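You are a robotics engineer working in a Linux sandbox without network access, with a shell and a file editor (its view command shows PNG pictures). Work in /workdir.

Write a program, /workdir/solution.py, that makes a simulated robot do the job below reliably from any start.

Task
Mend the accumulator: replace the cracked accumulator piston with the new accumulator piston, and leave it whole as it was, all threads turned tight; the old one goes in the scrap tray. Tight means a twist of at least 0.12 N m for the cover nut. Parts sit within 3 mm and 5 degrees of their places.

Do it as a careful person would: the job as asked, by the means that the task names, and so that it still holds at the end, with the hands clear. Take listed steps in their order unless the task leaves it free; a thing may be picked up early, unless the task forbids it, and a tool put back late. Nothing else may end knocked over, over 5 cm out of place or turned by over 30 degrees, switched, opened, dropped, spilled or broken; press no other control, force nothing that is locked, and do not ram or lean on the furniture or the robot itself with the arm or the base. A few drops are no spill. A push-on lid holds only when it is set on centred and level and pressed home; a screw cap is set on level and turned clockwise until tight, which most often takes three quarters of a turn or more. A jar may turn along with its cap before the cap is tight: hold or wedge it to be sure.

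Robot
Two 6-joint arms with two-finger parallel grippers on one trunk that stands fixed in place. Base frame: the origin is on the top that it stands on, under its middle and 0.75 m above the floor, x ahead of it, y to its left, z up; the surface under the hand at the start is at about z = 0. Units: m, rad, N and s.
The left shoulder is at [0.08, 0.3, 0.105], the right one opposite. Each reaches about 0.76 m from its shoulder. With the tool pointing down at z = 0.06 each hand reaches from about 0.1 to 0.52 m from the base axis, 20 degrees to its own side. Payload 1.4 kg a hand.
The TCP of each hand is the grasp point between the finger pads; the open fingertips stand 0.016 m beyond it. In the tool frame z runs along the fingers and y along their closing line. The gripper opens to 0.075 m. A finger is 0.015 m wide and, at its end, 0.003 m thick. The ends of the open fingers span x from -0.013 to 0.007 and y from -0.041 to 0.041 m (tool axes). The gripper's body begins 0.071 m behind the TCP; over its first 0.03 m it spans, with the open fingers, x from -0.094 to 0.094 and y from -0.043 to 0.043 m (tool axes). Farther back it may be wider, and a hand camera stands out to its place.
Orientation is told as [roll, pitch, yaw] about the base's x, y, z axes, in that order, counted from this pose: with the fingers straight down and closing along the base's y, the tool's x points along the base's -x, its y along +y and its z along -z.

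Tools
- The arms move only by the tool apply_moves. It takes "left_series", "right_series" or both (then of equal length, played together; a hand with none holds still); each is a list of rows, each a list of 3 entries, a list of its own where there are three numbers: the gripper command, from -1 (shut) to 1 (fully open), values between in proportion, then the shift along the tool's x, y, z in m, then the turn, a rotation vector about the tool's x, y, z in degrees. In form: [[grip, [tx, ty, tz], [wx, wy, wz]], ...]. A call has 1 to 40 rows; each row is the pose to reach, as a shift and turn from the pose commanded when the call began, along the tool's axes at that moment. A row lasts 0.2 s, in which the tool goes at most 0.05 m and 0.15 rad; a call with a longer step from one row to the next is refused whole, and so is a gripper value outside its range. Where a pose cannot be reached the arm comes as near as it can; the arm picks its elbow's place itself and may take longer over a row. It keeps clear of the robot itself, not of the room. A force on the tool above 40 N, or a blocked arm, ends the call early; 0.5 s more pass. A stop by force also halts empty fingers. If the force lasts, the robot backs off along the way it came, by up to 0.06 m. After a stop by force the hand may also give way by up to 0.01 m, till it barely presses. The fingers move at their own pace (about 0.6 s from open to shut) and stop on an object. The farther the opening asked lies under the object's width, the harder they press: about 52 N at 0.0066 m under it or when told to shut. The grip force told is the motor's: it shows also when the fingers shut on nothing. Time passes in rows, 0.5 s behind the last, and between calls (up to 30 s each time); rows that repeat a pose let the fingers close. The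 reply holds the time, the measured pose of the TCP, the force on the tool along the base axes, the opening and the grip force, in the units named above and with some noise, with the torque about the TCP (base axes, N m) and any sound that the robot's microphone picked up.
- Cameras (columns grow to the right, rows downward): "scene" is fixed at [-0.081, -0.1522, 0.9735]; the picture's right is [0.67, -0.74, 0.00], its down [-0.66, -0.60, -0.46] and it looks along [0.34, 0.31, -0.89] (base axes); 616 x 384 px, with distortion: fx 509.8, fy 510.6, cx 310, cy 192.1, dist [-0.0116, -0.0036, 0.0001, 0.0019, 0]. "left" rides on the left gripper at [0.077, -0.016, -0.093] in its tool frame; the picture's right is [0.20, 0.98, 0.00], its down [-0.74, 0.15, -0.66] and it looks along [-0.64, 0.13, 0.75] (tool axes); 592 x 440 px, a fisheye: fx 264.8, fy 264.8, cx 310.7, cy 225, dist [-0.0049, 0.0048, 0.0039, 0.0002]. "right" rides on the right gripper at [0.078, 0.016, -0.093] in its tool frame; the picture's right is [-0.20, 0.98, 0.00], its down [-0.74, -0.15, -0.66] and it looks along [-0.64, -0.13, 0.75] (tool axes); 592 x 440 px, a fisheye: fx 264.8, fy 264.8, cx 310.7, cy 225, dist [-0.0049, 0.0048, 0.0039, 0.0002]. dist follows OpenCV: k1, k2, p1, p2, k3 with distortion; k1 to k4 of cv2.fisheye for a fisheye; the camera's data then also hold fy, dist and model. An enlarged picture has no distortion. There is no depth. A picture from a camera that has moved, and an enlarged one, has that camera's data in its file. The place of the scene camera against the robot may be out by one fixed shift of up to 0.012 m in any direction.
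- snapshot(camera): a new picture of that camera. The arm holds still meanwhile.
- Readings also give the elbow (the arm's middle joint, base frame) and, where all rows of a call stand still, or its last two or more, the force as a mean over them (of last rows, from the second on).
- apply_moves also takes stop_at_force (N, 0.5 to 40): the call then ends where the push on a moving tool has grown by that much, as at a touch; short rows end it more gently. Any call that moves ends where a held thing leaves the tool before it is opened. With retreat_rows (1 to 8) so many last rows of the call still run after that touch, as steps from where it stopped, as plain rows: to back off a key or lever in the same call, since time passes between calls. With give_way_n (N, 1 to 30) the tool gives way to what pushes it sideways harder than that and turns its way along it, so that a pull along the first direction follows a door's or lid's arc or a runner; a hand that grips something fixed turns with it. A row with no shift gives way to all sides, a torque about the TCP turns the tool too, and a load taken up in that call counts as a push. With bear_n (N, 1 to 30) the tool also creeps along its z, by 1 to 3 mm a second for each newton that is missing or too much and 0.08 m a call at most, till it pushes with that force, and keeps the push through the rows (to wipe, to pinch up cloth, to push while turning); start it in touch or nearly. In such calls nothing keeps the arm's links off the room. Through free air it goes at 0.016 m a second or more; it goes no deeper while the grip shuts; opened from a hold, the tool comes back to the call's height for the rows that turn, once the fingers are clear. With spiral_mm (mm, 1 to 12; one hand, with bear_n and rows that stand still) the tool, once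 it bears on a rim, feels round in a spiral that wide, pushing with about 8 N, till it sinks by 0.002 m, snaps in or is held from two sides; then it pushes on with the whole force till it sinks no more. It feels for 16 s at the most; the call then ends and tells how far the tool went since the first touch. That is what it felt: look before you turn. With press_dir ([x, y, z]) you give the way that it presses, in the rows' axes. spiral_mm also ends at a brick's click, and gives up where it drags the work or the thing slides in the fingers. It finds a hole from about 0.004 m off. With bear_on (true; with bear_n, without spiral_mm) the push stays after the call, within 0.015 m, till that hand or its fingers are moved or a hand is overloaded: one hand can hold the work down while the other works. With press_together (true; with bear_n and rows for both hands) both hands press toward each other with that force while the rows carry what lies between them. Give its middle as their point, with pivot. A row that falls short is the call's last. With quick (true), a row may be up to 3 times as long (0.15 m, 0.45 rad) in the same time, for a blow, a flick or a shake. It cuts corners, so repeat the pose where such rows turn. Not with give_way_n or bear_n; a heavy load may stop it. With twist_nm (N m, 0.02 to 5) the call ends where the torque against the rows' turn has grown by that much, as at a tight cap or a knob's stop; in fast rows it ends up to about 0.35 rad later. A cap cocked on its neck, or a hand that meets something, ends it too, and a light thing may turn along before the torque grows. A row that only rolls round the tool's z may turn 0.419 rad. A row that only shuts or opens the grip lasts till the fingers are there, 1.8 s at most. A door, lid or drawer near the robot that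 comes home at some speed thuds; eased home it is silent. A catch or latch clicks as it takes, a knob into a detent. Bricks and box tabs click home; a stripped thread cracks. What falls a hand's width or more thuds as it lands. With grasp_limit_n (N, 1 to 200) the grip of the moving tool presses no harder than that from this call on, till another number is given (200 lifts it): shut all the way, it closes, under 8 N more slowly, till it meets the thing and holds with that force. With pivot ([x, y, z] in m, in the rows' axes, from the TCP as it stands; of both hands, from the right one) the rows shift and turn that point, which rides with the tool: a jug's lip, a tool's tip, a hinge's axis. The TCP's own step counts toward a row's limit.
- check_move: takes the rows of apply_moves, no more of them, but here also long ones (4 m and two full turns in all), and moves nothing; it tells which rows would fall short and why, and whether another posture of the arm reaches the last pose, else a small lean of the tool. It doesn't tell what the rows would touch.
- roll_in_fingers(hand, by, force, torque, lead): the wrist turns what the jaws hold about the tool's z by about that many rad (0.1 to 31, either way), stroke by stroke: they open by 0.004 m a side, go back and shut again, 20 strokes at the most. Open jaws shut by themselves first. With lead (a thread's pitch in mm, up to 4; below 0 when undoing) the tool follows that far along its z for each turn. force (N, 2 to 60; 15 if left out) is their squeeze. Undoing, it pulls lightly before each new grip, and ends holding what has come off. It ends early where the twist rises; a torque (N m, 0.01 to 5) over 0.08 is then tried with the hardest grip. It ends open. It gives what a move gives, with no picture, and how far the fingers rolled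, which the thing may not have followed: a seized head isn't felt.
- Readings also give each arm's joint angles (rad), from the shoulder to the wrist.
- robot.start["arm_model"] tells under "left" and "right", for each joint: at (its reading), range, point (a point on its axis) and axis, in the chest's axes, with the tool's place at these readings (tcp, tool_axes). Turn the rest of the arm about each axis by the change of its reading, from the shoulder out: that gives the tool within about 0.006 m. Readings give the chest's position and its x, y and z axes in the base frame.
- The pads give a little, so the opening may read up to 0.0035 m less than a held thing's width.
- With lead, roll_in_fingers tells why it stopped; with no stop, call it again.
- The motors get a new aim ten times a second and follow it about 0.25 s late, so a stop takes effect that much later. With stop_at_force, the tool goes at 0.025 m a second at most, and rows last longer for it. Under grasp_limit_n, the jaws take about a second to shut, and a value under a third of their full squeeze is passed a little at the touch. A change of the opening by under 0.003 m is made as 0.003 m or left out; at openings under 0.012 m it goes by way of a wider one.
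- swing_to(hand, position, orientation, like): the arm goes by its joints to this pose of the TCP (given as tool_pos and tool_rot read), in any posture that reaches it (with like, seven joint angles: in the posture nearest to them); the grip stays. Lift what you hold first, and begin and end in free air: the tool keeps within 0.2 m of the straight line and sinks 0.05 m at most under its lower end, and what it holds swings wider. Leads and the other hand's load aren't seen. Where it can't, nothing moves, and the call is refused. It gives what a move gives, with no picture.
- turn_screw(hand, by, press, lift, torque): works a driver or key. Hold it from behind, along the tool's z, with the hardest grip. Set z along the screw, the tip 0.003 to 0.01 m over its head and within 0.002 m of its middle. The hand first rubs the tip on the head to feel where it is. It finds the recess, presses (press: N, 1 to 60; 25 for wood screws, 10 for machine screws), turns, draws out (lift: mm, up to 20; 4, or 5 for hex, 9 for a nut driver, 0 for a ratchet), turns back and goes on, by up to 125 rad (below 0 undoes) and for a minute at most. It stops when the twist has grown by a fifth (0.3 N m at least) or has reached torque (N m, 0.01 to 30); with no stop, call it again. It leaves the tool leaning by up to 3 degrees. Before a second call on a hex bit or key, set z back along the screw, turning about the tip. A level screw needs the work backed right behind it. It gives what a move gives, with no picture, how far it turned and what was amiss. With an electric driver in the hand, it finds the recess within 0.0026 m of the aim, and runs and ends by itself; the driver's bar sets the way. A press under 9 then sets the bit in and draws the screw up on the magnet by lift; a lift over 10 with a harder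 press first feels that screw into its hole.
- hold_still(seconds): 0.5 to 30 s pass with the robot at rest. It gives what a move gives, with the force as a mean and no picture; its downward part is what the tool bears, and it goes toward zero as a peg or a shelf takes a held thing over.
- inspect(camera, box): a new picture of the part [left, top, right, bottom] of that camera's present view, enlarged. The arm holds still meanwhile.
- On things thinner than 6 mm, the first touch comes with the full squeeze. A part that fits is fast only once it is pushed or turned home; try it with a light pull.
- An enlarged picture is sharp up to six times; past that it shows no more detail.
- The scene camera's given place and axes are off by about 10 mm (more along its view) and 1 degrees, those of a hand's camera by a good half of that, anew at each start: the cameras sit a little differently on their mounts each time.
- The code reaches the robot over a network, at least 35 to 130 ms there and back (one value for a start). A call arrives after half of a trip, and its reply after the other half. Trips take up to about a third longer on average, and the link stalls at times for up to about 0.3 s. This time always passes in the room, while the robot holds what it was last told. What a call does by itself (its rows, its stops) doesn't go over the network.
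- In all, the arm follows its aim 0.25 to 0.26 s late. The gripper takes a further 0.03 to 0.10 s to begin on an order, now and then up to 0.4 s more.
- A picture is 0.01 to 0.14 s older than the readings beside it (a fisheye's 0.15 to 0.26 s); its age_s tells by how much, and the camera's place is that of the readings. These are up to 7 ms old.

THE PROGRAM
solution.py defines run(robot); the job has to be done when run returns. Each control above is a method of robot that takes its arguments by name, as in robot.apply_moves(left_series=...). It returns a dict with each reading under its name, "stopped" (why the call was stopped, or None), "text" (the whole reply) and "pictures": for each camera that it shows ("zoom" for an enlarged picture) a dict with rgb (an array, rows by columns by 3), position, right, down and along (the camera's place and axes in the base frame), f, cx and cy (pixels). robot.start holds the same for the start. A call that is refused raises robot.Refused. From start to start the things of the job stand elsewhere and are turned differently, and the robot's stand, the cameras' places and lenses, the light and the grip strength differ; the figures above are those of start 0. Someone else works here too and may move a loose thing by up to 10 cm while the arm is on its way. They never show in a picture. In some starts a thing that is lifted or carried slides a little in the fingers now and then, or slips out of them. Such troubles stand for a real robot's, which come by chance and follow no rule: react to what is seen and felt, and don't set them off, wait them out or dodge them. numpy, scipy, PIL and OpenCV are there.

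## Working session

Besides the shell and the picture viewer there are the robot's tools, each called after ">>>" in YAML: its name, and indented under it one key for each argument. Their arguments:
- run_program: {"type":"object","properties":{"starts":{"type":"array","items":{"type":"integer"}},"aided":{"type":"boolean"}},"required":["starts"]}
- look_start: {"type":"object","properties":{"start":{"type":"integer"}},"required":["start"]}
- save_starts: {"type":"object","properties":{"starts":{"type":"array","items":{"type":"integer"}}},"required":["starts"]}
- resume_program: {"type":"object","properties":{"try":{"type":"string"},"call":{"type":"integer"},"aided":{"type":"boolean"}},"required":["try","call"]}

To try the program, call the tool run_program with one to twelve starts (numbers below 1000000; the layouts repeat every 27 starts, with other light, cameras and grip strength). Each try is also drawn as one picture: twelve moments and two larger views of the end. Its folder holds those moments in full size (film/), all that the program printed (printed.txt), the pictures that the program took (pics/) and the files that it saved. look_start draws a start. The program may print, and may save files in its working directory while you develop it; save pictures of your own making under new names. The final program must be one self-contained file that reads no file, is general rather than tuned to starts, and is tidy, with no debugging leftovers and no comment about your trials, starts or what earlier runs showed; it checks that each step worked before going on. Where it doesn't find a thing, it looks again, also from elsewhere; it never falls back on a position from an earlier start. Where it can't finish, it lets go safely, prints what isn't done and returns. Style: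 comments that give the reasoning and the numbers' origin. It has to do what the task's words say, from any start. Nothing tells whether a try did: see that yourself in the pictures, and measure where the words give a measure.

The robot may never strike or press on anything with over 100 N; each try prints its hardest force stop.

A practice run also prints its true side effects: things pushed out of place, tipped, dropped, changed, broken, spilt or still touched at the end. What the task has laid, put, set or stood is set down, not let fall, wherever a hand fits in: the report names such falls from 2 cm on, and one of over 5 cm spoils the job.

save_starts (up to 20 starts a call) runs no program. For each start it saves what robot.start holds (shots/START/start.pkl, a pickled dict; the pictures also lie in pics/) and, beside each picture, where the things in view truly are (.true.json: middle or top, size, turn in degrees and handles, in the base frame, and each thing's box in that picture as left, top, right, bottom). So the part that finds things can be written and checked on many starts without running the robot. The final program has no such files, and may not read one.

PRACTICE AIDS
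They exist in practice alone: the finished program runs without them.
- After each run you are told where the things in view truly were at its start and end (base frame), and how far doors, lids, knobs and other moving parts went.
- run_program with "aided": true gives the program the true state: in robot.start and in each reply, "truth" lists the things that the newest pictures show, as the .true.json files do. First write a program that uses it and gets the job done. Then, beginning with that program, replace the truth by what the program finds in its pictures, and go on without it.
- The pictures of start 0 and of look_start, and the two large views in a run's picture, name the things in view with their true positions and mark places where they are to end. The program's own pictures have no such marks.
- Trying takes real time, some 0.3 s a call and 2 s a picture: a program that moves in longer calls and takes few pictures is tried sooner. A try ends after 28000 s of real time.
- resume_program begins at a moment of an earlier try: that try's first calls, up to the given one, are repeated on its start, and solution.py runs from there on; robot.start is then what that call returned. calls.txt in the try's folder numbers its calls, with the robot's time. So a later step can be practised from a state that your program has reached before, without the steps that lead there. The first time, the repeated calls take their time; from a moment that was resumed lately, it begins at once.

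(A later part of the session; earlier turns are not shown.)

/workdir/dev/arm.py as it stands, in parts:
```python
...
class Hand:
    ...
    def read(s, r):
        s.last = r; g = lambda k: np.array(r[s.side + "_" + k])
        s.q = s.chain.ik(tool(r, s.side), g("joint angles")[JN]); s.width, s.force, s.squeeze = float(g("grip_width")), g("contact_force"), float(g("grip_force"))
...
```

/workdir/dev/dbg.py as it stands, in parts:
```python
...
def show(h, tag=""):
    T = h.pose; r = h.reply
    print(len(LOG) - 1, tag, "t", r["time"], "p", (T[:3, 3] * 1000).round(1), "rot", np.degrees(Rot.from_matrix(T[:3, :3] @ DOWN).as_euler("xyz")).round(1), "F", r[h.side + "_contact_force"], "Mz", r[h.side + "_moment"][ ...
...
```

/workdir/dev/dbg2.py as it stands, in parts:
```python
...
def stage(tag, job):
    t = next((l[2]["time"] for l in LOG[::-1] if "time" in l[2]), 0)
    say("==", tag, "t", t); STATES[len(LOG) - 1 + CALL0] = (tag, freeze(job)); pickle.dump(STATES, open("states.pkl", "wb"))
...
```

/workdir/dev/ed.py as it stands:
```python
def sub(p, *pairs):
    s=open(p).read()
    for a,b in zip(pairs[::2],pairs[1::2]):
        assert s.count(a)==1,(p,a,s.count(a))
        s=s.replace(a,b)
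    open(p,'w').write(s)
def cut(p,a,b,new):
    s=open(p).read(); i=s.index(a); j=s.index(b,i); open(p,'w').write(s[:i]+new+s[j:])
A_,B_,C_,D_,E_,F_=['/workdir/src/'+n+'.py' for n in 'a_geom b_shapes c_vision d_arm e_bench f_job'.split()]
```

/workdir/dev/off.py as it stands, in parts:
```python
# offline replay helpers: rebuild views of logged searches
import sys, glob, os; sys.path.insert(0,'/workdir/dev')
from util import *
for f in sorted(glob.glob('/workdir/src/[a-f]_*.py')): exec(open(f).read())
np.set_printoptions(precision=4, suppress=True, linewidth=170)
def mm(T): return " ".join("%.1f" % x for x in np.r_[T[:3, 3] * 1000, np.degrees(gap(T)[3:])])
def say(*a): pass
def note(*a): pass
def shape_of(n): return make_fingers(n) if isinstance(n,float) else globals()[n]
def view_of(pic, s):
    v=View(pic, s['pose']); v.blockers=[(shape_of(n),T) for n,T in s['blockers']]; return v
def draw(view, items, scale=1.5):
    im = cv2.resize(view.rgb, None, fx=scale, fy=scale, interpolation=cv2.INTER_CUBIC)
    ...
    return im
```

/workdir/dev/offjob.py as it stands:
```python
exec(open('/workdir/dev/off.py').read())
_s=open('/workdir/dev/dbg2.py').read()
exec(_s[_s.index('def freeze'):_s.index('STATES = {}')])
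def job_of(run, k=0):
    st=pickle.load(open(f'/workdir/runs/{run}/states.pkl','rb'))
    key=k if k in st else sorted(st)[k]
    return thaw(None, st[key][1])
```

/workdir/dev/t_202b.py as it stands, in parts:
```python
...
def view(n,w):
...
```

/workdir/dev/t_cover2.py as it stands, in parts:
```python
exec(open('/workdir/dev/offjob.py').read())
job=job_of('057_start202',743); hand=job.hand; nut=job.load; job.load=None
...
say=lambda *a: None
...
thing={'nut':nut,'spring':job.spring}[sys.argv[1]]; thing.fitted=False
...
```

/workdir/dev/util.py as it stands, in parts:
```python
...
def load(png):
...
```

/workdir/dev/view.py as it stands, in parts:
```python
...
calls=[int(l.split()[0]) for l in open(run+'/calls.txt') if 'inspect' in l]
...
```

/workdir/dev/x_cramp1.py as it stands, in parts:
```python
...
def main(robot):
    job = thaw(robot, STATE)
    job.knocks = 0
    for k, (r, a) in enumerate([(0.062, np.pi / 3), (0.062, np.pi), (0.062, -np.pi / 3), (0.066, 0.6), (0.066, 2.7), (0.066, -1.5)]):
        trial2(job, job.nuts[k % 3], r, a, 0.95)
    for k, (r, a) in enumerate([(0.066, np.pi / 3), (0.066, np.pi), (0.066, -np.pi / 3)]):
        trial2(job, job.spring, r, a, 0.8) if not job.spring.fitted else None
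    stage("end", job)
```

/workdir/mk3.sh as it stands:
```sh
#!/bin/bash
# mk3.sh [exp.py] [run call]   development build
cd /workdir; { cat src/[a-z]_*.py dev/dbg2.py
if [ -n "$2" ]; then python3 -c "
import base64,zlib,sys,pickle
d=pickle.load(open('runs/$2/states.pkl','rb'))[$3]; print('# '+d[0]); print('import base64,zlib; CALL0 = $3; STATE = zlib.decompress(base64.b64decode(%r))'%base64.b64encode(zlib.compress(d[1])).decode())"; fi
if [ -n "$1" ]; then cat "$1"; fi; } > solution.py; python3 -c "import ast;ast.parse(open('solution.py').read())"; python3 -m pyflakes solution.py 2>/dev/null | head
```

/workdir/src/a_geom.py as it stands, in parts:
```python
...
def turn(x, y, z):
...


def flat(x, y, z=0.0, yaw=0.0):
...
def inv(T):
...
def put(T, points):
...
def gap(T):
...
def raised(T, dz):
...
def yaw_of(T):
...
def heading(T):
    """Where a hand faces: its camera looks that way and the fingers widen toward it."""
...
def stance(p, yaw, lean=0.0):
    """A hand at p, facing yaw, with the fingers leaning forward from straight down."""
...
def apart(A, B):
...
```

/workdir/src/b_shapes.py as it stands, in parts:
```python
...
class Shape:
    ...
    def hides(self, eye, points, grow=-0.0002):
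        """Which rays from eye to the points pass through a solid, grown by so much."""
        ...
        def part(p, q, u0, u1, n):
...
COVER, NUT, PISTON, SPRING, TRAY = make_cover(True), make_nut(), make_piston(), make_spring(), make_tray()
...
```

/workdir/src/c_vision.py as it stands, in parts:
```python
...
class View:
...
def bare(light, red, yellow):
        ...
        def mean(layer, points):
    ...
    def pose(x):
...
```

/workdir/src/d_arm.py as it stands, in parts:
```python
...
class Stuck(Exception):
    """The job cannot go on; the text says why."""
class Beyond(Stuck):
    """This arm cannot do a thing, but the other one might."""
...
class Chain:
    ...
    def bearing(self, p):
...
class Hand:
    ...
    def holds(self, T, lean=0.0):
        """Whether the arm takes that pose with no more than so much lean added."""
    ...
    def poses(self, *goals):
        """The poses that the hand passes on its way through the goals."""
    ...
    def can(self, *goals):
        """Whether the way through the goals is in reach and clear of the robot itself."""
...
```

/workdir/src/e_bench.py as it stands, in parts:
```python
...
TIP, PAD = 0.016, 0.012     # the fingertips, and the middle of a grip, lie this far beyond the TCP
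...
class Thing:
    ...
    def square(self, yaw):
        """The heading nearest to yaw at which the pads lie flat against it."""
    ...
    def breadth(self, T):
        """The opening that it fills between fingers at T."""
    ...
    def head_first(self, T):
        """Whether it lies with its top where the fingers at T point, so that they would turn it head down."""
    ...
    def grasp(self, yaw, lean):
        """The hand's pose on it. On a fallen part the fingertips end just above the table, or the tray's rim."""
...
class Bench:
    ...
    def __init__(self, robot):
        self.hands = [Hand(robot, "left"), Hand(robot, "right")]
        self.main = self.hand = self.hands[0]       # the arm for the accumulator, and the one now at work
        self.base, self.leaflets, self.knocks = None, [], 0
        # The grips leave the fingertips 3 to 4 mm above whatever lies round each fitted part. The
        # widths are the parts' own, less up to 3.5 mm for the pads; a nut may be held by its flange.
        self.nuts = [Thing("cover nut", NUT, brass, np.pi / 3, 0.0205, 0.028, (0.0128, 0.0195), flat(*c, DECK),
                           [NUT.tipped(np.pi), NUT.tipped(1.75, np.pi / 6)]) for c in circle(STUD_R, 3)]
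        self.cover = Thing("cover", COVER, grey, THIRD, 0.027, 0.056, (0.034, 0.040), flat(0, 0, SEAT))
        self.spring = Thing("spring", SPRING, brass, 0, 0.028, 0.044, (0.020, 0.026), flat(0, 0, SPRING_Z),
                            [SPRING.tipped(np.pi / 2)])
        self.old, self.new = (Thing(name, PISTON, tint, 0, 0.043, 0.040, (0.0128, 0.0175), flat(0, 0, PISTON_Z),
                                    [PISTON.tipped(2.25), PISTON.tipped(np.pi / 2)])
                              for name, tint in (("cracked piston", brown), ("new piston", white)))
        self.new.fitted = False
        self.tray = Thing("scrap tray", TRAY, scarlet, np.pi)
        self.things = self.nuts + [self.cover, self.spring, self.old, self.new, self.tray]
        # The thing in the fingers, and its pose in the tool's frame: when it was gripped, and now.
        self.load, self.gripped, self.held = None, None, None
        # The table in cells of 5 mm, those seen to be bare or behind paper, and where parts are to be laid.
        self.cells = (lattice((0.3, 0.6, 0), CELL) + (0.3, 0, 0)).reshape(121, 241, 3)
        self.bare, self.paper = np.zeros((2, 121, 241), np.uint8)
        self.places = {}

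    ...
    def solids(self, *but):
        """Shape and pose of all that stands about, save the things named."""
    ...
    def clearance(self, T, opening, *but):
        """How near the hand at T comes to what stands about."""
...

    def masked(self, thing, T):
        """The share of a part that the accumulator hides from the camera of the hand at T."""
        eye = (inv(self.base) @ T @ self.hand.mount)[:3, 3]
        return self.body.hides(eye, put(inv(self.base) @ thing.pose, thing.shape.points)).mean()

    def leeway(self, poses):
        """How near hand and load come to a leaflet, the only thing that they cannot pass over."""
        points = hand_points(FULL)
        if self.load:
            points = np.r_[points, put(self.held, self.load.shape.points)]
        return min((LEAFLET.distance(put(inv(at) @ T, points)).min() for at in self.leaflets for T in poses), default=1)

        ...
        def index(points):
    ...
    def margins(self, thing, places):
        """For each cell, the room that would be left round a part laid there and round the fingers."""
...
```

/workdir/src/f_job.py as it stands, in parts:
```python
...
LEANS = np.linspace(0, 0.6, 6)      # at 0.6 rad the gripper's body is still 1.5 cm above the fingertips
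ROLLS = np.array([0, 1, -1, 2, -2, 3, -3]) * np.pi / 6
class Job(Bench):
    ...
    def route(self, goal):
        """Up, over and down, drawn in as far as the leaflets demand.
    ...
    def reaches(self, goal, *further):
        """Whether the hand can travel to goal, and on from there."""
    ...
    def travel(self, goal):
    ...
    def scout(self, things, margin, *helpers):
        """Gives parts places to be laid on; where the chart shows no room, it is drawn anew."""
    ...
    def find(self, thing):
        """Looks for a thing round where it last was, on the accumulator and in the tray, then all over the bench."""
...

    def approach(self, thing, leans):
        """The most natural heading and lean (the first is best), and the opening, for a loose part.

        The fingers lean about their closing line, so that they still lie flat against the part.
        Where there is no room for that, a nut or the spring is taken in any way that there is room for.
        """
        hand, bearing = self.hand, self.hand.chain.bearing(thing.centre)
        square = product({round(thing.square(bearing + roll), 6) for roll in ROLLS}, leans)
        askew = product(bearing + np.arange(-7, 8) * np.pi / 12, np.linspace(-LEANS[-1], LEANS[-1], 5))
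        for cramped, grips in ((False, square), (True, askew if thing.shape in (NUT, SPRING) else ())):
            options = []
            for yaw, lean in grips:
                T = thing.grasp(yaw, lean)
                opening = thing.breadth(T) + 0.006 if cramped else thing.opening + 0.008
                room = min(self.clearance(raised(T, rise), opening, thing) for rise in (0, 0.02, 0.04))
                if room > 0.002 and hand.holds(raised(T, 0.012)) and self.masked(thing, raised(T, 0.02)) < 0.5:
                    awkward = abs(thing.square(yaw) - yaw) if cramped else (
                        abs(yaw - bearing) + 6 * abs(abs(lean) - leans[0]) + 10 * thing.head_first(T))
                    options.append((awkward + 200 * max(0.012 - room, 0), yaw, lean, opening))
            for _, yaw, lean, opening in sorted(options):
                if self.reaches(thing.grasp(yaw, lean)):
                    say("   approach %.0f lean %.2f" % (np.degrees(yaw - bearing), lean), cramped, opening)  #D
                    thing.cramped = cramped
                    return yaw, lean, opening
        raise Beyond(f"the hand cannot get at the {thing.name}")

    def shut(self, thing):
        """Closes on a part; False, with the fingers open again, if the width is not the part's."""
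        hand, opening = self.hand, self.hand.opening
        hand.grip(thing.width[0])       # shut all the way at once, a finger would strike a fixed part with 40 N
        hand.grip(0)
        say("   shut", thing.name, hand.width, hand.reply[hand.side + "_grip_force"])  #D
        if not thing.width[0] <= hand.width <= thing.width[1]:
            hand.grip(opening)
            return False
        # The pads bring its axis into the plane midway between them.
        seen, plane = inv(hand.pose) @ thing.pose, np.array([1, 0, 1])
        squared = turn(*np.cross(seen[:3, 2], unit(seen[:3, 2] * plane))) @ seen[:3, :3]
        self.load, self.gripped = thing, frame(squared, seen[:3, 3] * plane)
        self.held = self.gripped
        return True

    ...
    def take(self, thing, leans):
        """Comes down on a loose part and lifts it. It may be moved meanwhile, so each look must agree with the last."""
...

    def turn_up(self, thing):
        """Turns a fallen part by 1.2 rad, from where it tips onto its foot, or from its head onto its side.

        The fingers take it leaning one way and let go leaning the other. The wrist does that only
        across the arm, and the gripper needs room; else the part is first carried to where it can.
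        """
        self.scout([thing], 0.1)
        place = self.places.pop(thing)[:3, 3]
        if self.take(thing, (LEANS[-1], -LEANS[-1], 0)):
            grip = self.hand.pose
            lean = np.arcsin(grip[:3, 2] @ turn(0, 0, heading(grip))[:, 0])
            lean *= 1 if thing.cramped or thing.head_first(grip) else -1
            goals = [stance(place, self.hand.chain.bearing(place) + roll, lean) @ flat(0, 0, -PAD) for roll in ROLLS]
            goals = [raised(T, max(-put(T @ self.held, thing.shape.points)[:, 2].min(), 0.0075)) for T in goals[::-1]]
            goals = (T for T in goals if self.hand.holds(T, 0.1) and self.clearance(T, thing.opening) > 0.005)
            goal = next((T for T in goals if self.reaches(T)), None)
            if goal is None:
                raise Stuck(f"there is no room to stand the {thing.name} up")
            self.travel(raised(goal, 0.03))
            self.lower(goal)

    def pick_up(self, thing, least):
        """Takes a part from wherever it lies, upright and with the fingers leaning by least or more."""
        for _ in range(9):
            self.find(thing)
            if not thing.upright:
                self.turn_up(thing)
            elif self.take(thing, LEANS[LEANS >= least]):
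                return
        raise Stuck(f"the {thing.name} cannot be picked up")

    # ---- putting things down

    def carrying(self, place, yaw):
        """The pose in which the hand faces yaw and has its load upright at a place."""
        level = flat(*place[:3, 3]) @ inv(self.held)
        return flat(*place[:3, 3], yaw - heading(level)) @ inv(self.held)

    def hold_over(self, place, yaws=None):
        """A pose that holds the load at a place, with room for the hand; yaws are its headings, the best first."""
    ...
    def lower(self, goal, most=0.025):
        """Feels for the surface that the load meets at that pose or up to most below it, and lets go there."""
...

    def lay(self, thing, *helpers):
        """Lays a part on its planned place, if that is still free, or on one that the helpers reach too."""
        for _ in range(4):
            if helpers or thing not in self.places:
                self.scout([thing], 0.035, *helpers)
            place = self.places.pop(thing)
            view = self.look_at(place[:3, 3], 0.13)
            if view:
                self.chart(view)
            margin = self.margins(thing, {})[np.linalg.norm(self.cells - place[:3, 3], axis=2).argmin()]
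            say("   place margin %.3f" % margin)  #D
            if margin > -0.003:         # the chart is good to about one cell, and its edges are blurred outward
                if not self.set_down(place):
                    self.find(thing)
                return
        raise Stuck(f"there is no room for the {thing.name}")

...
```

View /workdir/runs/058_start38/film.png

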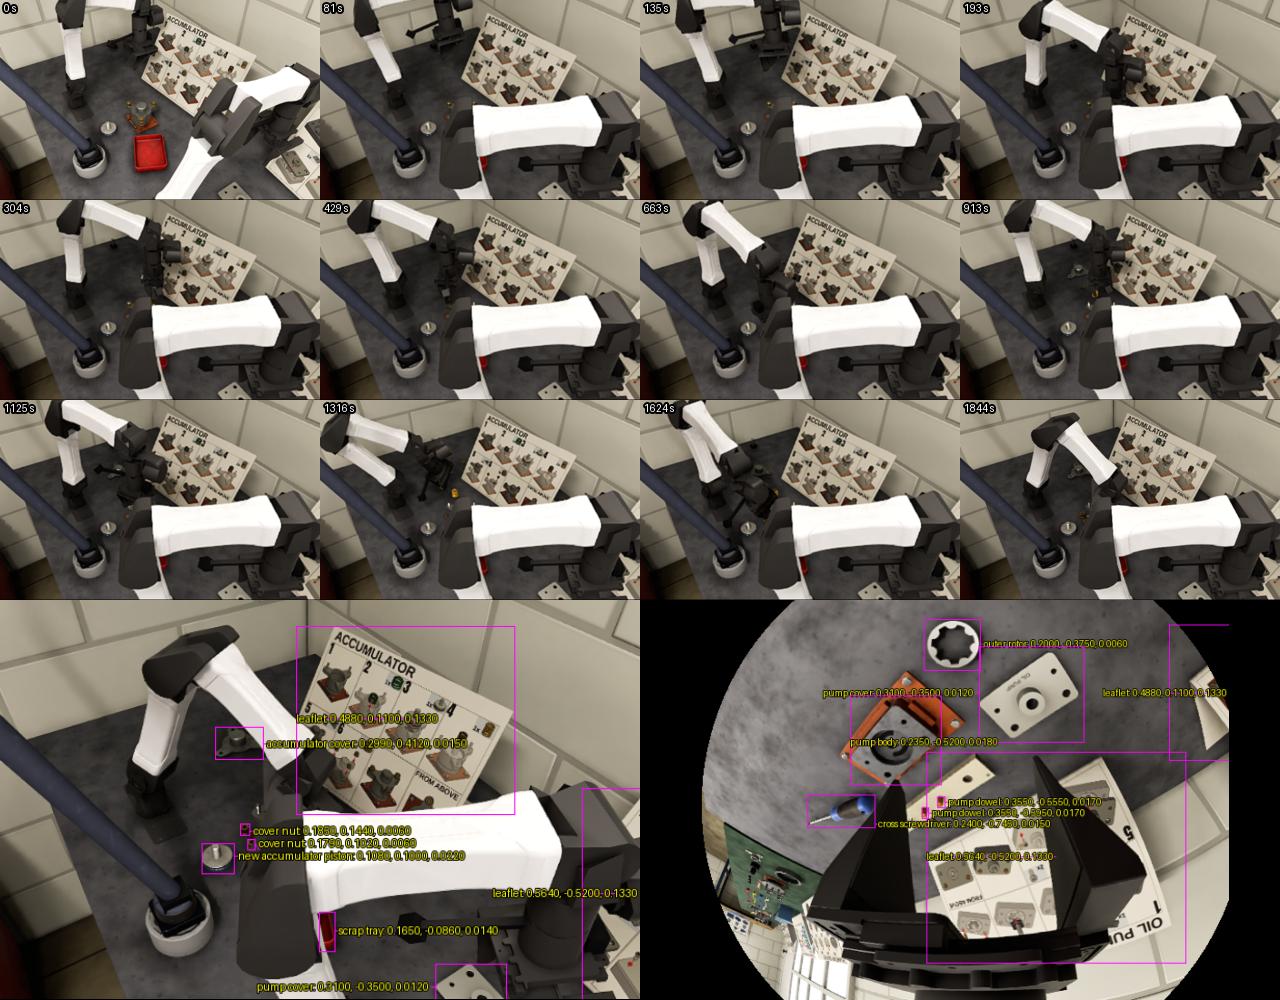

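```bash
cd /workdir; grep -v "leeway" runs/058_start38/trace.txt | cut -c1-150 | awk '$1>=482 && $1<=492'; echo ...; grep -v "true \|leeway" runs/058_start38/trace.txt | cut -c1-130 | awk '$1>=880' | grep -v "nut 120\|spring 120" | head -150; python3 dev/view.py 058_start38 487,491,530,573,575,649 3 0.7
```

```text
482 DROP cover nut 0.03 0.95 30.1 49.0 25.3 -48.5 25.3 3.8
484 == lost cover nut t 840.6
484 == take cover nut t 840.6
487          true cover nut [268, 135, 10] -91.0 42
487          true cracked accumulator piston [183, -74, 26] -110.0 0
487          true narrow spring [280, 217, 15] -58.0 0
487          true scrap tray [179, -69, 14] 64.0 0
487       spot cover nut 20 0.60/0.94 256.7 140.2 -0.7 0.0 -0.0 5.2
487       spot cover nut 120 0.60/0.94 256.7 140.2 -0.7 0.0 -0.0 5.2
487       spot cover nut 20 0.50/1.00 258.2 142.5 10.5 25.6 178.2 -0.0
487       spot cover nut 120 0.50/1.00 258.2 142.5 10.5 25.6 178.2 -0.0
487       spot cover nut 20 0.64/1.00 258.8 137.0 9.4 124.2 -74.1 -106.2
487       spot cover nut 120 0.64/1.00 258.8 137.0 9.4 124.2 -74.1 -106.2
488    approach 104 lean 0.00 False 0.036000000000000004
491       spot cover nut 15 0.29/0.57 255.2 134.1 0.5 0.1 -0.0 3.9
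...
880       spot cover nut 20 0.91/1.00 173.6 146.7 -0.5 -0.1 -0.0 16.1
881    approach 9 lean 0.12 False 0.036000000000000004
883       spot cover nut 15 0.95/1.00 173.9 146.0 -1.4 -0.4 -0.3 15.7
885       spot cover nut 5 0.90/1.00 174.0 145.2 -1.9 -0.4 -0.7 16.0
890    shut cover nut 0.0262 50.6
894       spot cover nut 20 0.92/1.00 173.5 146.7 -0.6 -0.0 -0.0 15.3
895    approach 9 lean 0.12 False 0.036000000000000004
897       spot cover nut 15 0.95/1.00 173.1 146.3 -1.8 -0.3 -0.3 15.7
899       spot cover nut 5 0.90/1.00 174.2 145.6 -2.2 -0.3 -0.6 16.2
902    shut cover nut 0.0259 51.3
906       spot cover nut 20 0.93/1.00 173.8 147.4 -0.9 -0.1 -0.0 15.2
907    approach 8 lean 0.12 False 0.036000000000000004
909       spot cover nut 15 0.95/1.00 173.0 145.7 -2.0 -0.4 -0.3 15.8
911       spot cover nut 5 0.88/1.00 174.0 145.2 -1.8 -0.5 -0.7 16.1
914    shut cover nut 0.0259 51.0
915 TRIAL FAILED the cover nut cannot be picked up
915 == take cover nut t 1542.5
918       spot cover nut 20 0.91/1.00 409.3 401.0 -1.1 0.1 0.1 4.4
919    approach -12 lean 0.00 False 0.036000000000000004
921       spot cover nut 15 0.92/1.00 411.4 400.5 -2.1 0.7 -0.2 3.7
923       spot cover nut 5 0.89/1.00 411.6 399.7 -2.4 0.8 -0.5 3.4
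928    shut cover nut 0.014 47.6
929 == put cover nut t 1565.6
933 DROP cover nut 0.03 0.95 -54.4 23.7 24.0 -14.2 -52.6 -29.9
935 == lost cover nut t 1575.7
935 == take cover nut t 1575.7
938       spot cover nut 20 0.82/0.99 168.2 104.1 -0.7 -0.1 -0.0 -20.7
939    approach 60 lean 0.60 True 0.024971207014581456
942       spot cover nut 15 0.37/0.96 169.9 103.4 0.5 -0.1 -0.3 -36.9
945       spot cover nut 20 0.87/0.99 168.5 104.1 -0.7 -0.1 -0.0 -21.1
946    approach 60 lean 0.60 True 0.02498230053001179
949       spot cover nut 15 0.37/0.98 170.0 103.5 0.5 -0.1 -0.2 -35.5
952       spot cover nut 20 0.84/1.00 168.1 104.0 -0.9 -0.1 -0.0 -19.9
953    approach 60 lean 0.60 True 0.024944328554120494
956       spot cover nut 15 0.46/0.93 169.9 103.4 0.5 -0.2 -0.2 -20.3
958       spot cover nut 5 0.07/0.12 165.4 98.9 0.5 -0.2 -0.2 -8.3
961       spot cover nut 20 0.86/1.00 167.8 104.3 -0.7 -0.1 -0.0 -20.6
962    approach 60 lean 0.60 True 0.02497149676890767
965       spot cover nut 15 0.47/0.90 166.7 104.5 1.0 0.0 0.0 -7.9
967       spot cover nut 5 0.07/0.00 163.7 100.0 1.0 0.0 0.0 -7.9
970       spot cover nut 20 0.84/0.99 168.3 104.1 -0.4 -0.0 -0.1 -19.8
971    approach 60 lean 0.60 True 0.02493264912197035
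974       spot cover nut 15 0.36/0.96 168.5 103.3 1.3 0.1 -0.2 -37.5
977       spot cover nut 20 0.78/0.99 168.4 104.1 -0.9 -0.1 -0.1 -19.1
978    approach 60 lean 0.60 True 0.024917240149468035
981       spot cover nut 15 0.30/0.93 169.6 103.5 0.2 -0.3 -0.2 -20.4
984       spot cover nut 20 0.83/1.00 167.8 103.8 -0.8 -0.1 -0.0 -20.1
985    approach 60 lean 0.60 True 0.02495787930904135
988       spot cover nut 15 0.37/0.95 170.1 103.8 0.2 -0.2 -0.2 -20.2
991       spot cover nut 20 0.86/1.00 168.0 104.6 -0.8 -0.1 -0.0 -20.3
992    approach 60 lean 0.60 True 0.024965141506898887
995       spot cover nut 15 0.25/0.94 170.5 103.4 0.1 -0.3 -0.2 -20.1
998       spot cover nut 20 0.87/0.98 168.3 104.5 -0.9 -0.0 -0.1 -19.5
999    approach 60 lean 0.60 True 0.02492267506232642
1003       spot cover nut 15 0.30/0.95 170.0 103.4 0.1 -0.2 -0.2 -19.7
1003 TRIAL FAILED the cover nut cannot be picked up
1003 == take cover nut t 1688.0
1006       spot cover nut 20 0.91/1.00 239.1 286.1 -1.2 0.0 0.0 -125.4
1007    approach -1 lean 0.00 False 0.036000000000000004
1010       spot cover nut 15 0.95/1.00 238.7 286.3 -2.5 0.5 0.6 -124.4
1012       spot cover nut 5 0.92/1.00 239.3 285.1 -2.7 0.8 0.3 -125.0
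1015    shut cover nut 0.0142 51.6
1016 == put cover nut t 1707.5
1018 DROP cover nut 0.054 0.95 -0.5 -71.8 50.0 7.2 62.1 95.7
1020 == lost cover nut t 1717.7
1020 == take cover nut t 1717.7
1023       spot cover nut 20 0.89/1.00 225.1 8.0 -0.3 0.0 -0.0 105.6
1024    approach 46 lean 0.00 False 0.036000000000000004
1027       spot cover nut 15 0.94/1.00 223.8 8.4 -0.3 -0.6 -0.1 105.4
1029       spot cover nut 5 0.93/1.00 223.5 7.5 -0.1 -0.8 -0.3 105.6
1034    shut cover nut 0.014 49.2
1035 == put cover nut t 1740.6
1035 plan 0.035 [[410.0, 400.0]]
1038    place margin 0.038
1041       held cover nut 0.58/0.60 1.5 0.3 21.1 0.8 -1.0 -119.4
1043    set down -0.001 short 0.2 [-0.2, 0.2, 2.7]
1044    set down 0.004 short 2.1 [-1.8, 0.5, 4.0]
1045    set down 0.009000000000000001 short 6.7 [-2.5, 0.6, 5.2]
1049       spot cover nut 15 0.91/1.00 408.7 400.0 0.1 0.2 -0.9 136.3
1049 TRIAL OK
1049 == take spring t 1761.1
1052       spot spring 20 0.98/1.00 267.2 221.7 -0.4 0.3 -0.1 32.2
1053    approach -0 lean 0.00 False 0.052
1056       spot spring 15 0.90/1.00 265.9 221.2 0.6 0.2 -0.8 32.0
1058       spot spring 5 0.88/1.00 265.2 221.2 1.5 0.0 -1.1 32.1
1063    shut spring 0.0228 49.7
1064 == put spring t 1784.7
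1066 DROP spring 0.03 0.8 26.4 46.4 17.0 -48.9 -5.2 -58.2
1068 == lost spring t 1793.5
1068 == take spring t 1793.5
1071       spot spring 20 0.49/1.00 251.4 155.5 0.4 -0.2 -0.1 -61.6
1071       spot spring 20 0.73/1.00 258.5 172.4 11.3 72.7 68.2 -71.5
1071 plan 0.020 [[285.0, 195.0]]
1072    approach -58 lean 0.60 False 0.052
1075       spot spring 15 0.93/1.00 255.3 141.6 10.6 -65.7 68.4 68.8
1077       spot spring 5 0.65/1.00 251.4 143.2 9.4 -59.1 70.2 63.5
1082    shut spring 0.023 49.8
1083 TRIAL FAILED there is no room to stand the spring up
1083 plan 0.020 [[285.0, 195.0]]
1086    place margin 0.020
1089       held spring 0.68/0.78 -19.5 0.3 20.7 -76.4 3.0 162.8
1090    !! stopped in row 9 (left hand): the force on the tool passed its limit at 42 N (the readings are from after the stop); th
1090 Traceback (most recent call last):
  File "solution.py", line 1937, in trial2
    job.shift(thing, put_away); print("trial", thing.name, r, a, "OK", len(LOG) - n); say("TRIAL OK")
    ~~~~~~~~~^^^^^^^^^^^^^^^^^
  File "solution.py", line 1753, in shift
    self.fetch(thing)
    ~~~~~~~~~~^^^^^^^
  File "solution.py", line 1730, in fetch
    self.pick_up(thing, least)
    ~~~~~~~~~~~~^^^^^^^^^^^^^^
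  File "solution.py", line 1481, in pick_up
    self.turn_up(thing)
    ~~~~~~~~~~~~^^^^^^^
  File "solution.py", line 1472, in turn_up
    raise Stuck(f"there is no room to stand the {thing.name} up")
<run_path>.Stuck: there is no room to stand the spring up
During handling of the above exception, another exception occurred:
Traceback (most recent call last):
  File "solution.py", line 1887, in run
    main(Rec(robot))
    ~~~~^^^^^^^^^^^^
  File "solution.py", line 1947, in main
    trial2(job, job.spring, r, a, 0.8) if not job.spring.fitted else None
    ~~~~~~^^^^^^^^^^^^^^^^^^^^^^^^^^^^
  File "solution.py", line 1940, in trial2
    if job.load: job.lay(job.load)
                 ~~~~~~~^^^^^^^^^^
  File "solution.py", line 1555, in lay
    if not self.set_down(place):
           ~~~~~~~~~~~~~^^^^^^^
  File "solution.py", line 1538, in set_down
    self.lower(self.carrying(place, heading(goal)))
    ~~~~~~~~~~^^^^^^^^^^^^^^^^^^^^^^^^^^^^^^^^^^^^^
  File "solution.py", line 1525, in lower
    self.reach(raised(goal, 0.014), 0.0015)
    ~~~~~~~~~~^^^^^^^^^^^^^^^^^^^^^^^^^^^^^
  File "solution.py", line 1251, in reach
    self.go(goal, pace=0.012, exact=True)
    ~~~~~~~^^^^^^^^^^^^^^^^^^^^^^^^^^^^^^
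  File "solution.py", line 1205, in go
    raise (Amiss if self.knocks < 3 else Stuck)("the arm met something on its way")
<run_path>.Amiss: the arm met something on its way
222 137
```

View /workdir/v/show.png

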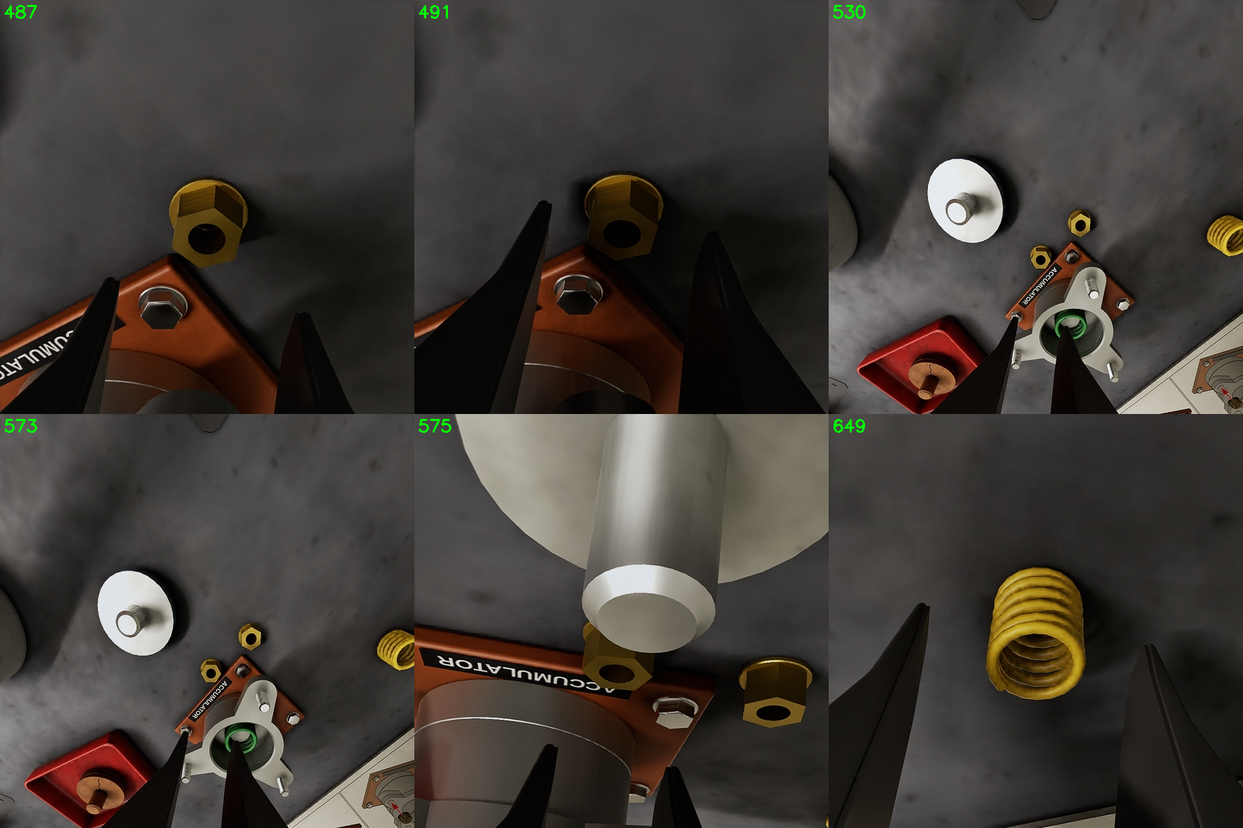

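```bash
cd /workdir; cat dev/view.py; cat > dev/t_tip.py <<'E'
exec(open('/workdir/dev/offjob.py').read())
job=job_of('058_start38',1068); hand=job.hand; thing=job.spring
log=pickle.load(open('runs/058_start38/log.pkl','rb'))
n=[x for x in log[1077-465][2]['notes']]; thing.pose=n[-1][2]
b=hand.chain.bearing(thing.centre); grip=thing.grasp(thing.square(b-1.0),0.6)
job.held=inv(grip)@thing.pose; job.load=thing
print([(t.name,(t.pose[:3,3]*1000).round()) for t in job.things], job.base[:3,3], [(T[:3,3],yaw_of(T)) for T in job.leaflets])
for place in [(0.285,0.195,0),(0.24,0.285,0),(0.33,0.3,0)]:
  place=np.array(place); print(place)
  for lean in (-0.6,0.6):
    for roll in ROLLS:
        T=stance(place,hand.chain.bearing(place)+roll,lean)@flat(0,0,-PAD); T=raised(T,max(-put(T@job.held,thing.shape.points)[:,2].min(),0.0075))
        print(lean,round(np.degrees(roll)),hand.holds(T,0.1),round(job.clearance(T,thing.opening),3),round(job.leeway(hand.poses(*job.route(T))),3))
import cv2
m=job.margins(thing,{}).reshape(121,241); im=np.dstack([job.bare*100,np.clip(m*4000,0,255),job.paper*200]).astype(np.uint8)
cv2.imwrite('v/show.png',cv2.resize(im[::-1,::-1],None,fx=4,fy=4,interpolation=0))
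E
python3 dev/t_tip.py
```

```text
import sys; sys.path.insert(0,'/workdir/dev')
from util import *
import cv2
run='/workdir/runs/'+sys.argv[1]; ims=[]
calls=[int(l.split()[0]) for l in open(run+'/calls.txt') if 'inspect' in l]
fs=sorted(glob.glob(run+'/pics/*_zoom.png'),key=lambda f:int(f.split('/')[-1].split('_')[0])); F=dict(zip(calls,fs)); print(len(calls),len(fs))
for n in sys.argv[2].split(','):
    im=np.array(Image.open(F[int(n)]).convert('RGB')); cv2.putText(im,n,(5,25),0,0.8,(0,255,0),2); ims.append(im)
tile(ims,int(sys.argv[3]) if len(sys.argv)>3 else 3,'/workdir/v/show.png',float(sys.argv[4]) if len(sys.argv)>4 else 0.8)
[('cover nut', array([174., 145.,  -2.])), ('cover nut', array([168., 104.,  -1.])), ('cover nut', array([409., 400.,   0.])), ('cover', array([280., 400.,  -0.])), ('spring', array([251., 143.,   9.])), ('cracked piston', array([172., -72.,   8.])), ('new piston', array([ 96., 100.,  -3.])), ('scrap tray', array([168., -70.,   0.]))] [0.2227 0.0823 0.    ] [(array([0.3868, 0.09  , 0.    ]), np.float64(0.16000000000000103))]
[0.285 0.195 0.   ]
-0.6 0 True -0.03 -0.03
-0.6 30 True -0.03 -0.03
-0.6 -30 True -0.004 -0.005
-0.6 60 True -0.03 -0.03
-0.6 -60 True -0.01 0.031
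-0.6 90 True -0.015 -0.015
-0.6 -90 True -0.022 0.038
0.6 0 True 0.03 0.042
0.6 30 True 0.001 0.047
0.6 -30 True 0.036 0.033
0.6 60 True -0.023 0.046
0.6 -60 True 0.028 0.028
0.6 90 True -0.023 0.035
0.6 -90 True -0.018 -0.018
[0.24  0.285 0.   ]
-0.6 0 True -0.004 -0.004
-0.6 30 True -0.009 -0.009
-0.6 -30 True -0.0 -0.0
-0.6 60 True -0.0 0.016
-0.6 -60 True 0.025 0.03
-0.6 90 True -0.0 0.042
-0.6 -90 True 0.021 0.047
0.6 0 True 0.046 0.047
0.6 30 True 0.042 0.047
0.6 -30 True 0.034 0.047
0.6 60 True 0.019 0.047
0.6 -60 True 0.018 0.047
0.6 90 True 0.014 0.047
0.6 -90 True -0.004 0.047
[0.33 0.3  0.  ]
-0.6 0 True -0.045 -0.054
-0.6 30 True -0.021 -0.032
-0.6 -30 True -0.041 -0.054
-0.6 60 True -0.009 -0.012
-0.6 -60 True -0.038 -0.041
-0.6 90 True -0.004 -0.014
-0.6 -90 True -0.006 -0.017
0.6 0 True 0.012 0.001
0.6 30 True 0.001 -0.004
0.6 -30 True 0.005 0.0
0.6 60 True -0.006 -0.013
0.6 -60 True -0.004 0.002
0.6 90 True -0.008 -0.017
0.6 -90 True -0.005 -0.015
```

View /workdir/v/show.png

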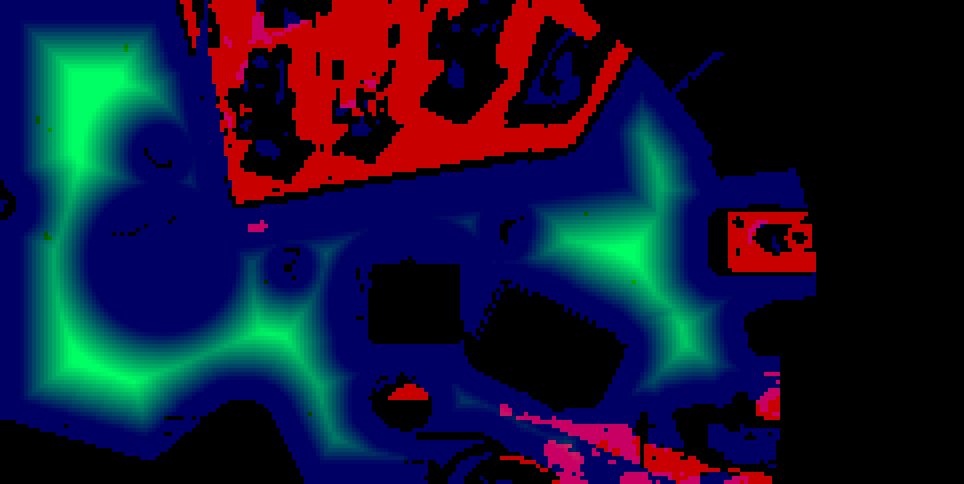

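```bash
cd /workdir; python3 - <<'E'
exec(open('/workdir/dev/ed.py').read())
cut(E_, '    def masked(self, thing, T):', '    def leeway(self, poses):', '''    def masked(self, thing, T):
        """The share of a part that other things hide from the camera of the hand at T."""
        eye, points = (T @ self.hand.mount)[:3, 3], put(thing.pose, thing.shape.points)
        hidden = [shape.hides(put(inv(at), eye), put(inv(at), points)) for shape, at in self.solids(thing)]
        return np.any(hidden, axis=0).mean()

''')
sub(E_, '''        self.load, self.gripped, self.held = None, None, None
''','''        self.load, self.gripped, self.held = None, None, None
        self.tried = []         # the grips so far at the part that is being picked up
''')
cut(F_, '    def approach(self, thing, leans):', '    def shut(self, thing):', '''    def approach(self, thing, leans):
        """The most natural heading, lean (the first is best) and opening that leave the hand room at a loose part.

        The fingers lean about their closing line, so that they still lie flat against the part. As a
        last resort, a nut or the spring is taken at any heading, with only 3 mm to spare on each side.
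        """
        bearing, options = self.hand.chain.bearing(thing.centre), []
        grips = list(product({round(thing.square(bearing + roll), 6) for roll in ROLLS}, leans, [False]))
        if thing.shape in (NUT, SPRING):
            grips += product(bearing + np.arange(-7, 8) * np.pi / 12, np.linspace(-1, 1, 5) * LEANS[-1], [True])
        for yaw, lean, cramped in grips:
            T = thing.grasp(yaw, lean)
            opening = thing.breadth(T) + 0.006 if cramped else thing.opening + 0.008
            room = min(self.clearance(raised(T, rise), share * opening, thing)
                       for rise, share in ((0.04, 1), (0.02, 1), (0, 1), (0, 0.6)))
            if room > 0.002 and self.hand.holds(raised(T, 0.012)):
                awkward = 20 + abs(thing.square(yaw) - yaw) if cramped else (
                    abs(yaw - bearing) + 6 * abs(abs(lean) - leans[0]) + 10 * thing.head_first(T))
                hidden = max(self.masked(thing, raised(T, 0.008)) - 0.2, 0)
                failed = sum(apart(T, U) < 0.015 and np.linalg.norm(gap(inv(T) @ U)[3:]) < 0.35 for U in self.tried)
                cost = awkward + 200 * max(0.012 - room, 0) + 30 * hidden + 12 * failed
                options.append((cost, yaw, lean, cramped, opening))
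        for _, yaw, lean, cramped, opening in sorted(options):
            if self.reaches(thing.grasp(yaw, lean)):
                say("   approach %.0f lean %.2f" % (np.degrees(yaw - bearing), lean), cramped, "cost %.1f" % _)  #D
                self.tried.append(thing.grasp(yaw, lean))
                thing.cramped = cramped
                return yaw, lean, opening
        raise Beyond(f"the hand cannot get at the {thing.name}")

''')
cut(F_, '    def turn_up(self, thing):', '    # ---- putting things down', '''    def pick_up(self, thing, least):
        """Takes a part from wherever it lies, upright and with the fingers leaning by least or more."""
        self.tried = []
        for _ in range(10):
            self.find(thing)
            if not thing.upright:
                if self.take(thing, (LEANS[-1], -LEANS[-1], 0)):
                    self.turn_up(thing)
            elif self.take(thing, LEANS[LEANS >= least]):
                return
        raise Stuck(f"the {thing.name} cannot be picked up")

''')
sub(F_, '''    def lay(self, thing, *helpers):
        """Lays a part on its planned place, if that is still free, or on one that the helpers reach too."""
''','''    def turn_up(self, thing):
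        """Sets a fallen part down turned by 1.2 rad, from where it tips onto its foot, or from its head onto its side.

        The fingers took it leaning one way and let go leaning the other, which takes room. If they
        could not take it so, it is only carried to where they can.
        """
        hand, grip = self.hand, self.hand.pose
        lean = np.arcsin(grip[:3, 2] @ turn(0, 0, heading(grip))[:, 0])
        lean *= 1 if thing.cramped or thing.head_first(grip) else -1
        for _ in range(6):
            self.scout([thing], 0.1)
            place = self.places.pop(thing)[:3, 3]
            for roll in ROLLS[::-1]:
                T = stance(place, hand.chain.bearing(place) + roll, lean) @ flat(0, 0, -PAD)
                T = raised(T, max(-put(T @ self.held, thing.shape.points)[:, 2].min(), 0.0075))
                if hand.holds(T, 0.1) and self.clearance(T, thing.opening) > 0.005 and self.reaches(T):
                    self.tried = []
                    self.travel(raised(T, 0.03))
                    return self.lower(T)
            self.bare[np.linalg.norm(self.cells - place, axis=2) < 0.012] = 0       # so the next plan differs
        raise Stuck(f"there is no room to stand the {thing.name} up")

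    def lay(self, thing, *helpers):
        """Lays a part on its planned place, if that is still free, or on one that the helpers reach too."""
        if not thing.upright:
            return self.turn_up(thing)
''')
s=open('dev/view.py').read()
s=s.replace("F=dict(zip(calls,fs))","F=dict(zip(calls[-len(fs):],fs))"); open('dev/view.py','w').write(s)
E
./mk3.sh; awk 'length > 120 && !/#D$/ {print FILENAME": "FNR": "length}' src/*.py
(python3 dev/t_cover2.py nut > /tmp/c1.txt 2>&1 &  python3 dev/t_cover2.py spring > /tmp/c2.txt 2>&1; wait); cat /tmp/c1.txt /tmp/c2.txt
```

```text
(False, 0) r>=45 [8.     0.     1.     0.1611]
(False, 1) r>=58 [15.      4.     14.      1.9939]
(False, 2) r>=71 [23.     17.     23.      1.7939]
(False, 3) r>=84 [23.     22.     23.      0.1319]
(False, 4) r>=97 [22. 22. 22.  0.]
(True, 0) r>=45 [3.     0.     1.     0.9852]
(True, 1) r>=58 [13.      6.     11.      3.7782]
(True, 2) r>=71 [29.    19.    29.     7.289]
(True, 3) r>=84 [31.     29.     31.      1.1231]
(True, 4) r>=97 [33.     30.     33.      1.9687]
63.791524171829224
(False, 0) r>=45 [3. 0. 2. 0.]
(False, 1) r>=58 [11. 11. 11.  0.]
(False, 2) r>=71 [22. 22. 22.  0.]
(False, 3) r>=84 [25. 25. 25.  0.]
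(False, 4) r>=97 [23. 23. 23.  0.]
(True, 0) r>=45 [8.     1.     4.     3.4885]
(True, 1) r>=58 [11.      4.      9.      2.4177]
(True, 2) r>=71 [30.    15.    30.    10.964]
(True, 3) r>=84 [33.     25.     33.      4.1594]
(True, 4) r>=97 [34.     32.     34.      1.2077]
57.53247284889221
```

```bash
cd /workdir; sed -i 's/\[(0.062, np.pi \/ 3), (0.062, np.pi), (0.062, -np.pi \/ 3), (0.066, 0.6), (0.066, 2.7), (0.066, -1.5)\]/[(0.062, np.pi), (0.066, 2.7), (0.072, 2.25), (0.066, 0.6), (0.062, np.pi \/ 3), (0.06, -2.9)]/' dev/x_cramp1.py; python3 - <<'E'
s=open('/workdir/dev/x_cramp1.py').read()
a=s.index("    for k, (r, a) in enumerate([(0.062"); b=s.index("    for k, (r, a) in enumerate([(0.066, np.pi / 3)"); c=s.index('    stage("end"')
s=s[:a]+s[b:c]+s[a:b]+s[c:]
open('/workdir/dev/x_cramp1.py','w').write(s)
E
tail -9 dev/x_cramp1.py; ./mk3.sh dev/x_cramp1.py 037_start38 465
```

```text
        if job.load: job.lay(job.load)
def main(robot):
    job = thaw(robot, STATE)
    job.knocks = 0
    for k, (r, a) in enumerate([(0.066, np.pi / 3), (0.066, np.pi), (0.066, -np.pi / 3)]):
        trial2(job, job.spring, r, a, 0.8) if not job.spring.fitted else None
    for k, (r, a) in enumerate([(0.062, np.pi), (0.066, 2.7), (0.072, 2.25), (0.066, 0.6), (0.062, np.pi / 3), (0.06, -2.9)]):
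        trial2(job, job.nuts[k % 3], r, a, 0.95)
    stage("end", job)
```

>>> resume_program:
  try: "037_start38"
  call: 465
  aided: true

```text
start 38: the program ran to its end; ended at 3061 s after 1267 calls; force stops 1, the hardest at 40 N; side effects: none; picture: runs/059_start38/film.png
truly, at the start (base frame, m): new accumulator piston middle [0.108, 0.1, 0.022], turned -155.0 degrees; accumulator cover middle [0.248, 0.08, 0.067], turned -90.0 degrees; cover nut middle [0.288, 0.08, 0.065], turned -90.0 degrees; cover nut middle [0.208, 0.126, 0.065], turned -90.0 degrees; cover nut middle [0.209, 0.034, 0.065], turned -90.0 degrees; scrap tray top [0.179, -0.069, 0.004], turned 64.0 degrees; pump cover middle [0.31, -0.35, 0.012], turned -90.0 degrees; outer rotor middle [0.2, -0.375, 0.006], turned -90.0 degrees; leaflet middle [0.488, 0.11, 0.133], turned -80.0 degrees; leaflet middle [0.564, -0.52, 0.133], turned -90.0 degrees; pump dowel middle [0.355, -0.555, 0.017], turned -90.0 degrees; pump body middle [0.235, -0.52, 0.018], turned -90.0 degrees; pump dowel middle [0.355, -0.595, 0.017], turned -90.0 degrees; inner rotor middle [0.365, 0.6, 0.028], turned -92.0 degrees; scrap tray middle [0.179, -0.069, 0.014], turned 64.0 degrees; pump screw middle [0.355, -0.635, 0.014], turned -90.0 degrees
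truly, at the end (base frame, m): wide spring middle [0.235, 0.08, 0.029], turned -90.0 degrees; new accumulator piston middle [0.107, 0.094, 0.022], turned -157.0 degrees; narrow spring middle [0.207, 0.233, 0.015], turned 166.0 degrees; accumulator cover middle [0.299, 0.412, 0.015], turned -12.0 degrees; cover nut middle [0.313, 0.174, 0.008], turned 147.0 degrees; cracked accumulator piston middle [0.183, -0.074, 0.026], turned -110.0 degrees; scrap tray top [0.179, -0.069, 0.004], turned 64.0 degrees; leaflet middle [0.488, 0.11, 0.133], turned -80.0 degrees; outer rotor middle [0.2, -0.375, 0.006], turned -90.0 degrees; pump cover middle [0.31, -0.35, 0.012], turned -90.0 degrees; pump body middle [0.235, -0.52, 0.018], turned -90.0 degrees; pump dowel middle [0.355, -0.555, 0.017], turned -90.0 degrees; scrap tray middle [0.179, -0.069, 0.014], turned 64.0 degrees; pump dowel middle [0.355, -0.595, 0.017], turned -90.0 degrees; leaflet middle [0.564, -0.52, 0.133], turned -90.0 degrees; cross screwdriver middle [0.24, -0.745, 0.015], turned -110.0 degrees
Beginning anew with the spring: dropped.
trial spring 0.066 1.0471975511965976 OK 66
Beginning anew with the spring: dropped.
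trial spring 0.066 3.141592653589793 OK 147
Beginning anew with the spring: dropped.
trial spring 0.066 -1.0471975511965976 OK 44
Beginning anew with the cover nut: dropped.
trial cover nut 0.062 3.141592653589793 OK 86
Beginning anew with the cover nut: dropped.
trial cover nut 0.066 2.7 OK 84
Beginning anew with the cover nut: dropped.
trial cover nut 0.072 2.25 FAILED the cover nut cannot be picked up 248
Beginning anew with the cover nut: dropped.
trial cover nut 0.066 0.6 FAILED the cover nut cannot be picked up 250
Beginning anew with the cover nut: dropped.
trial cover nut 0.062 1.0471975511965976 OK 117
trial cover nut 0.06 -2.9 FAILED the cover nut cannot be picked up 225
```

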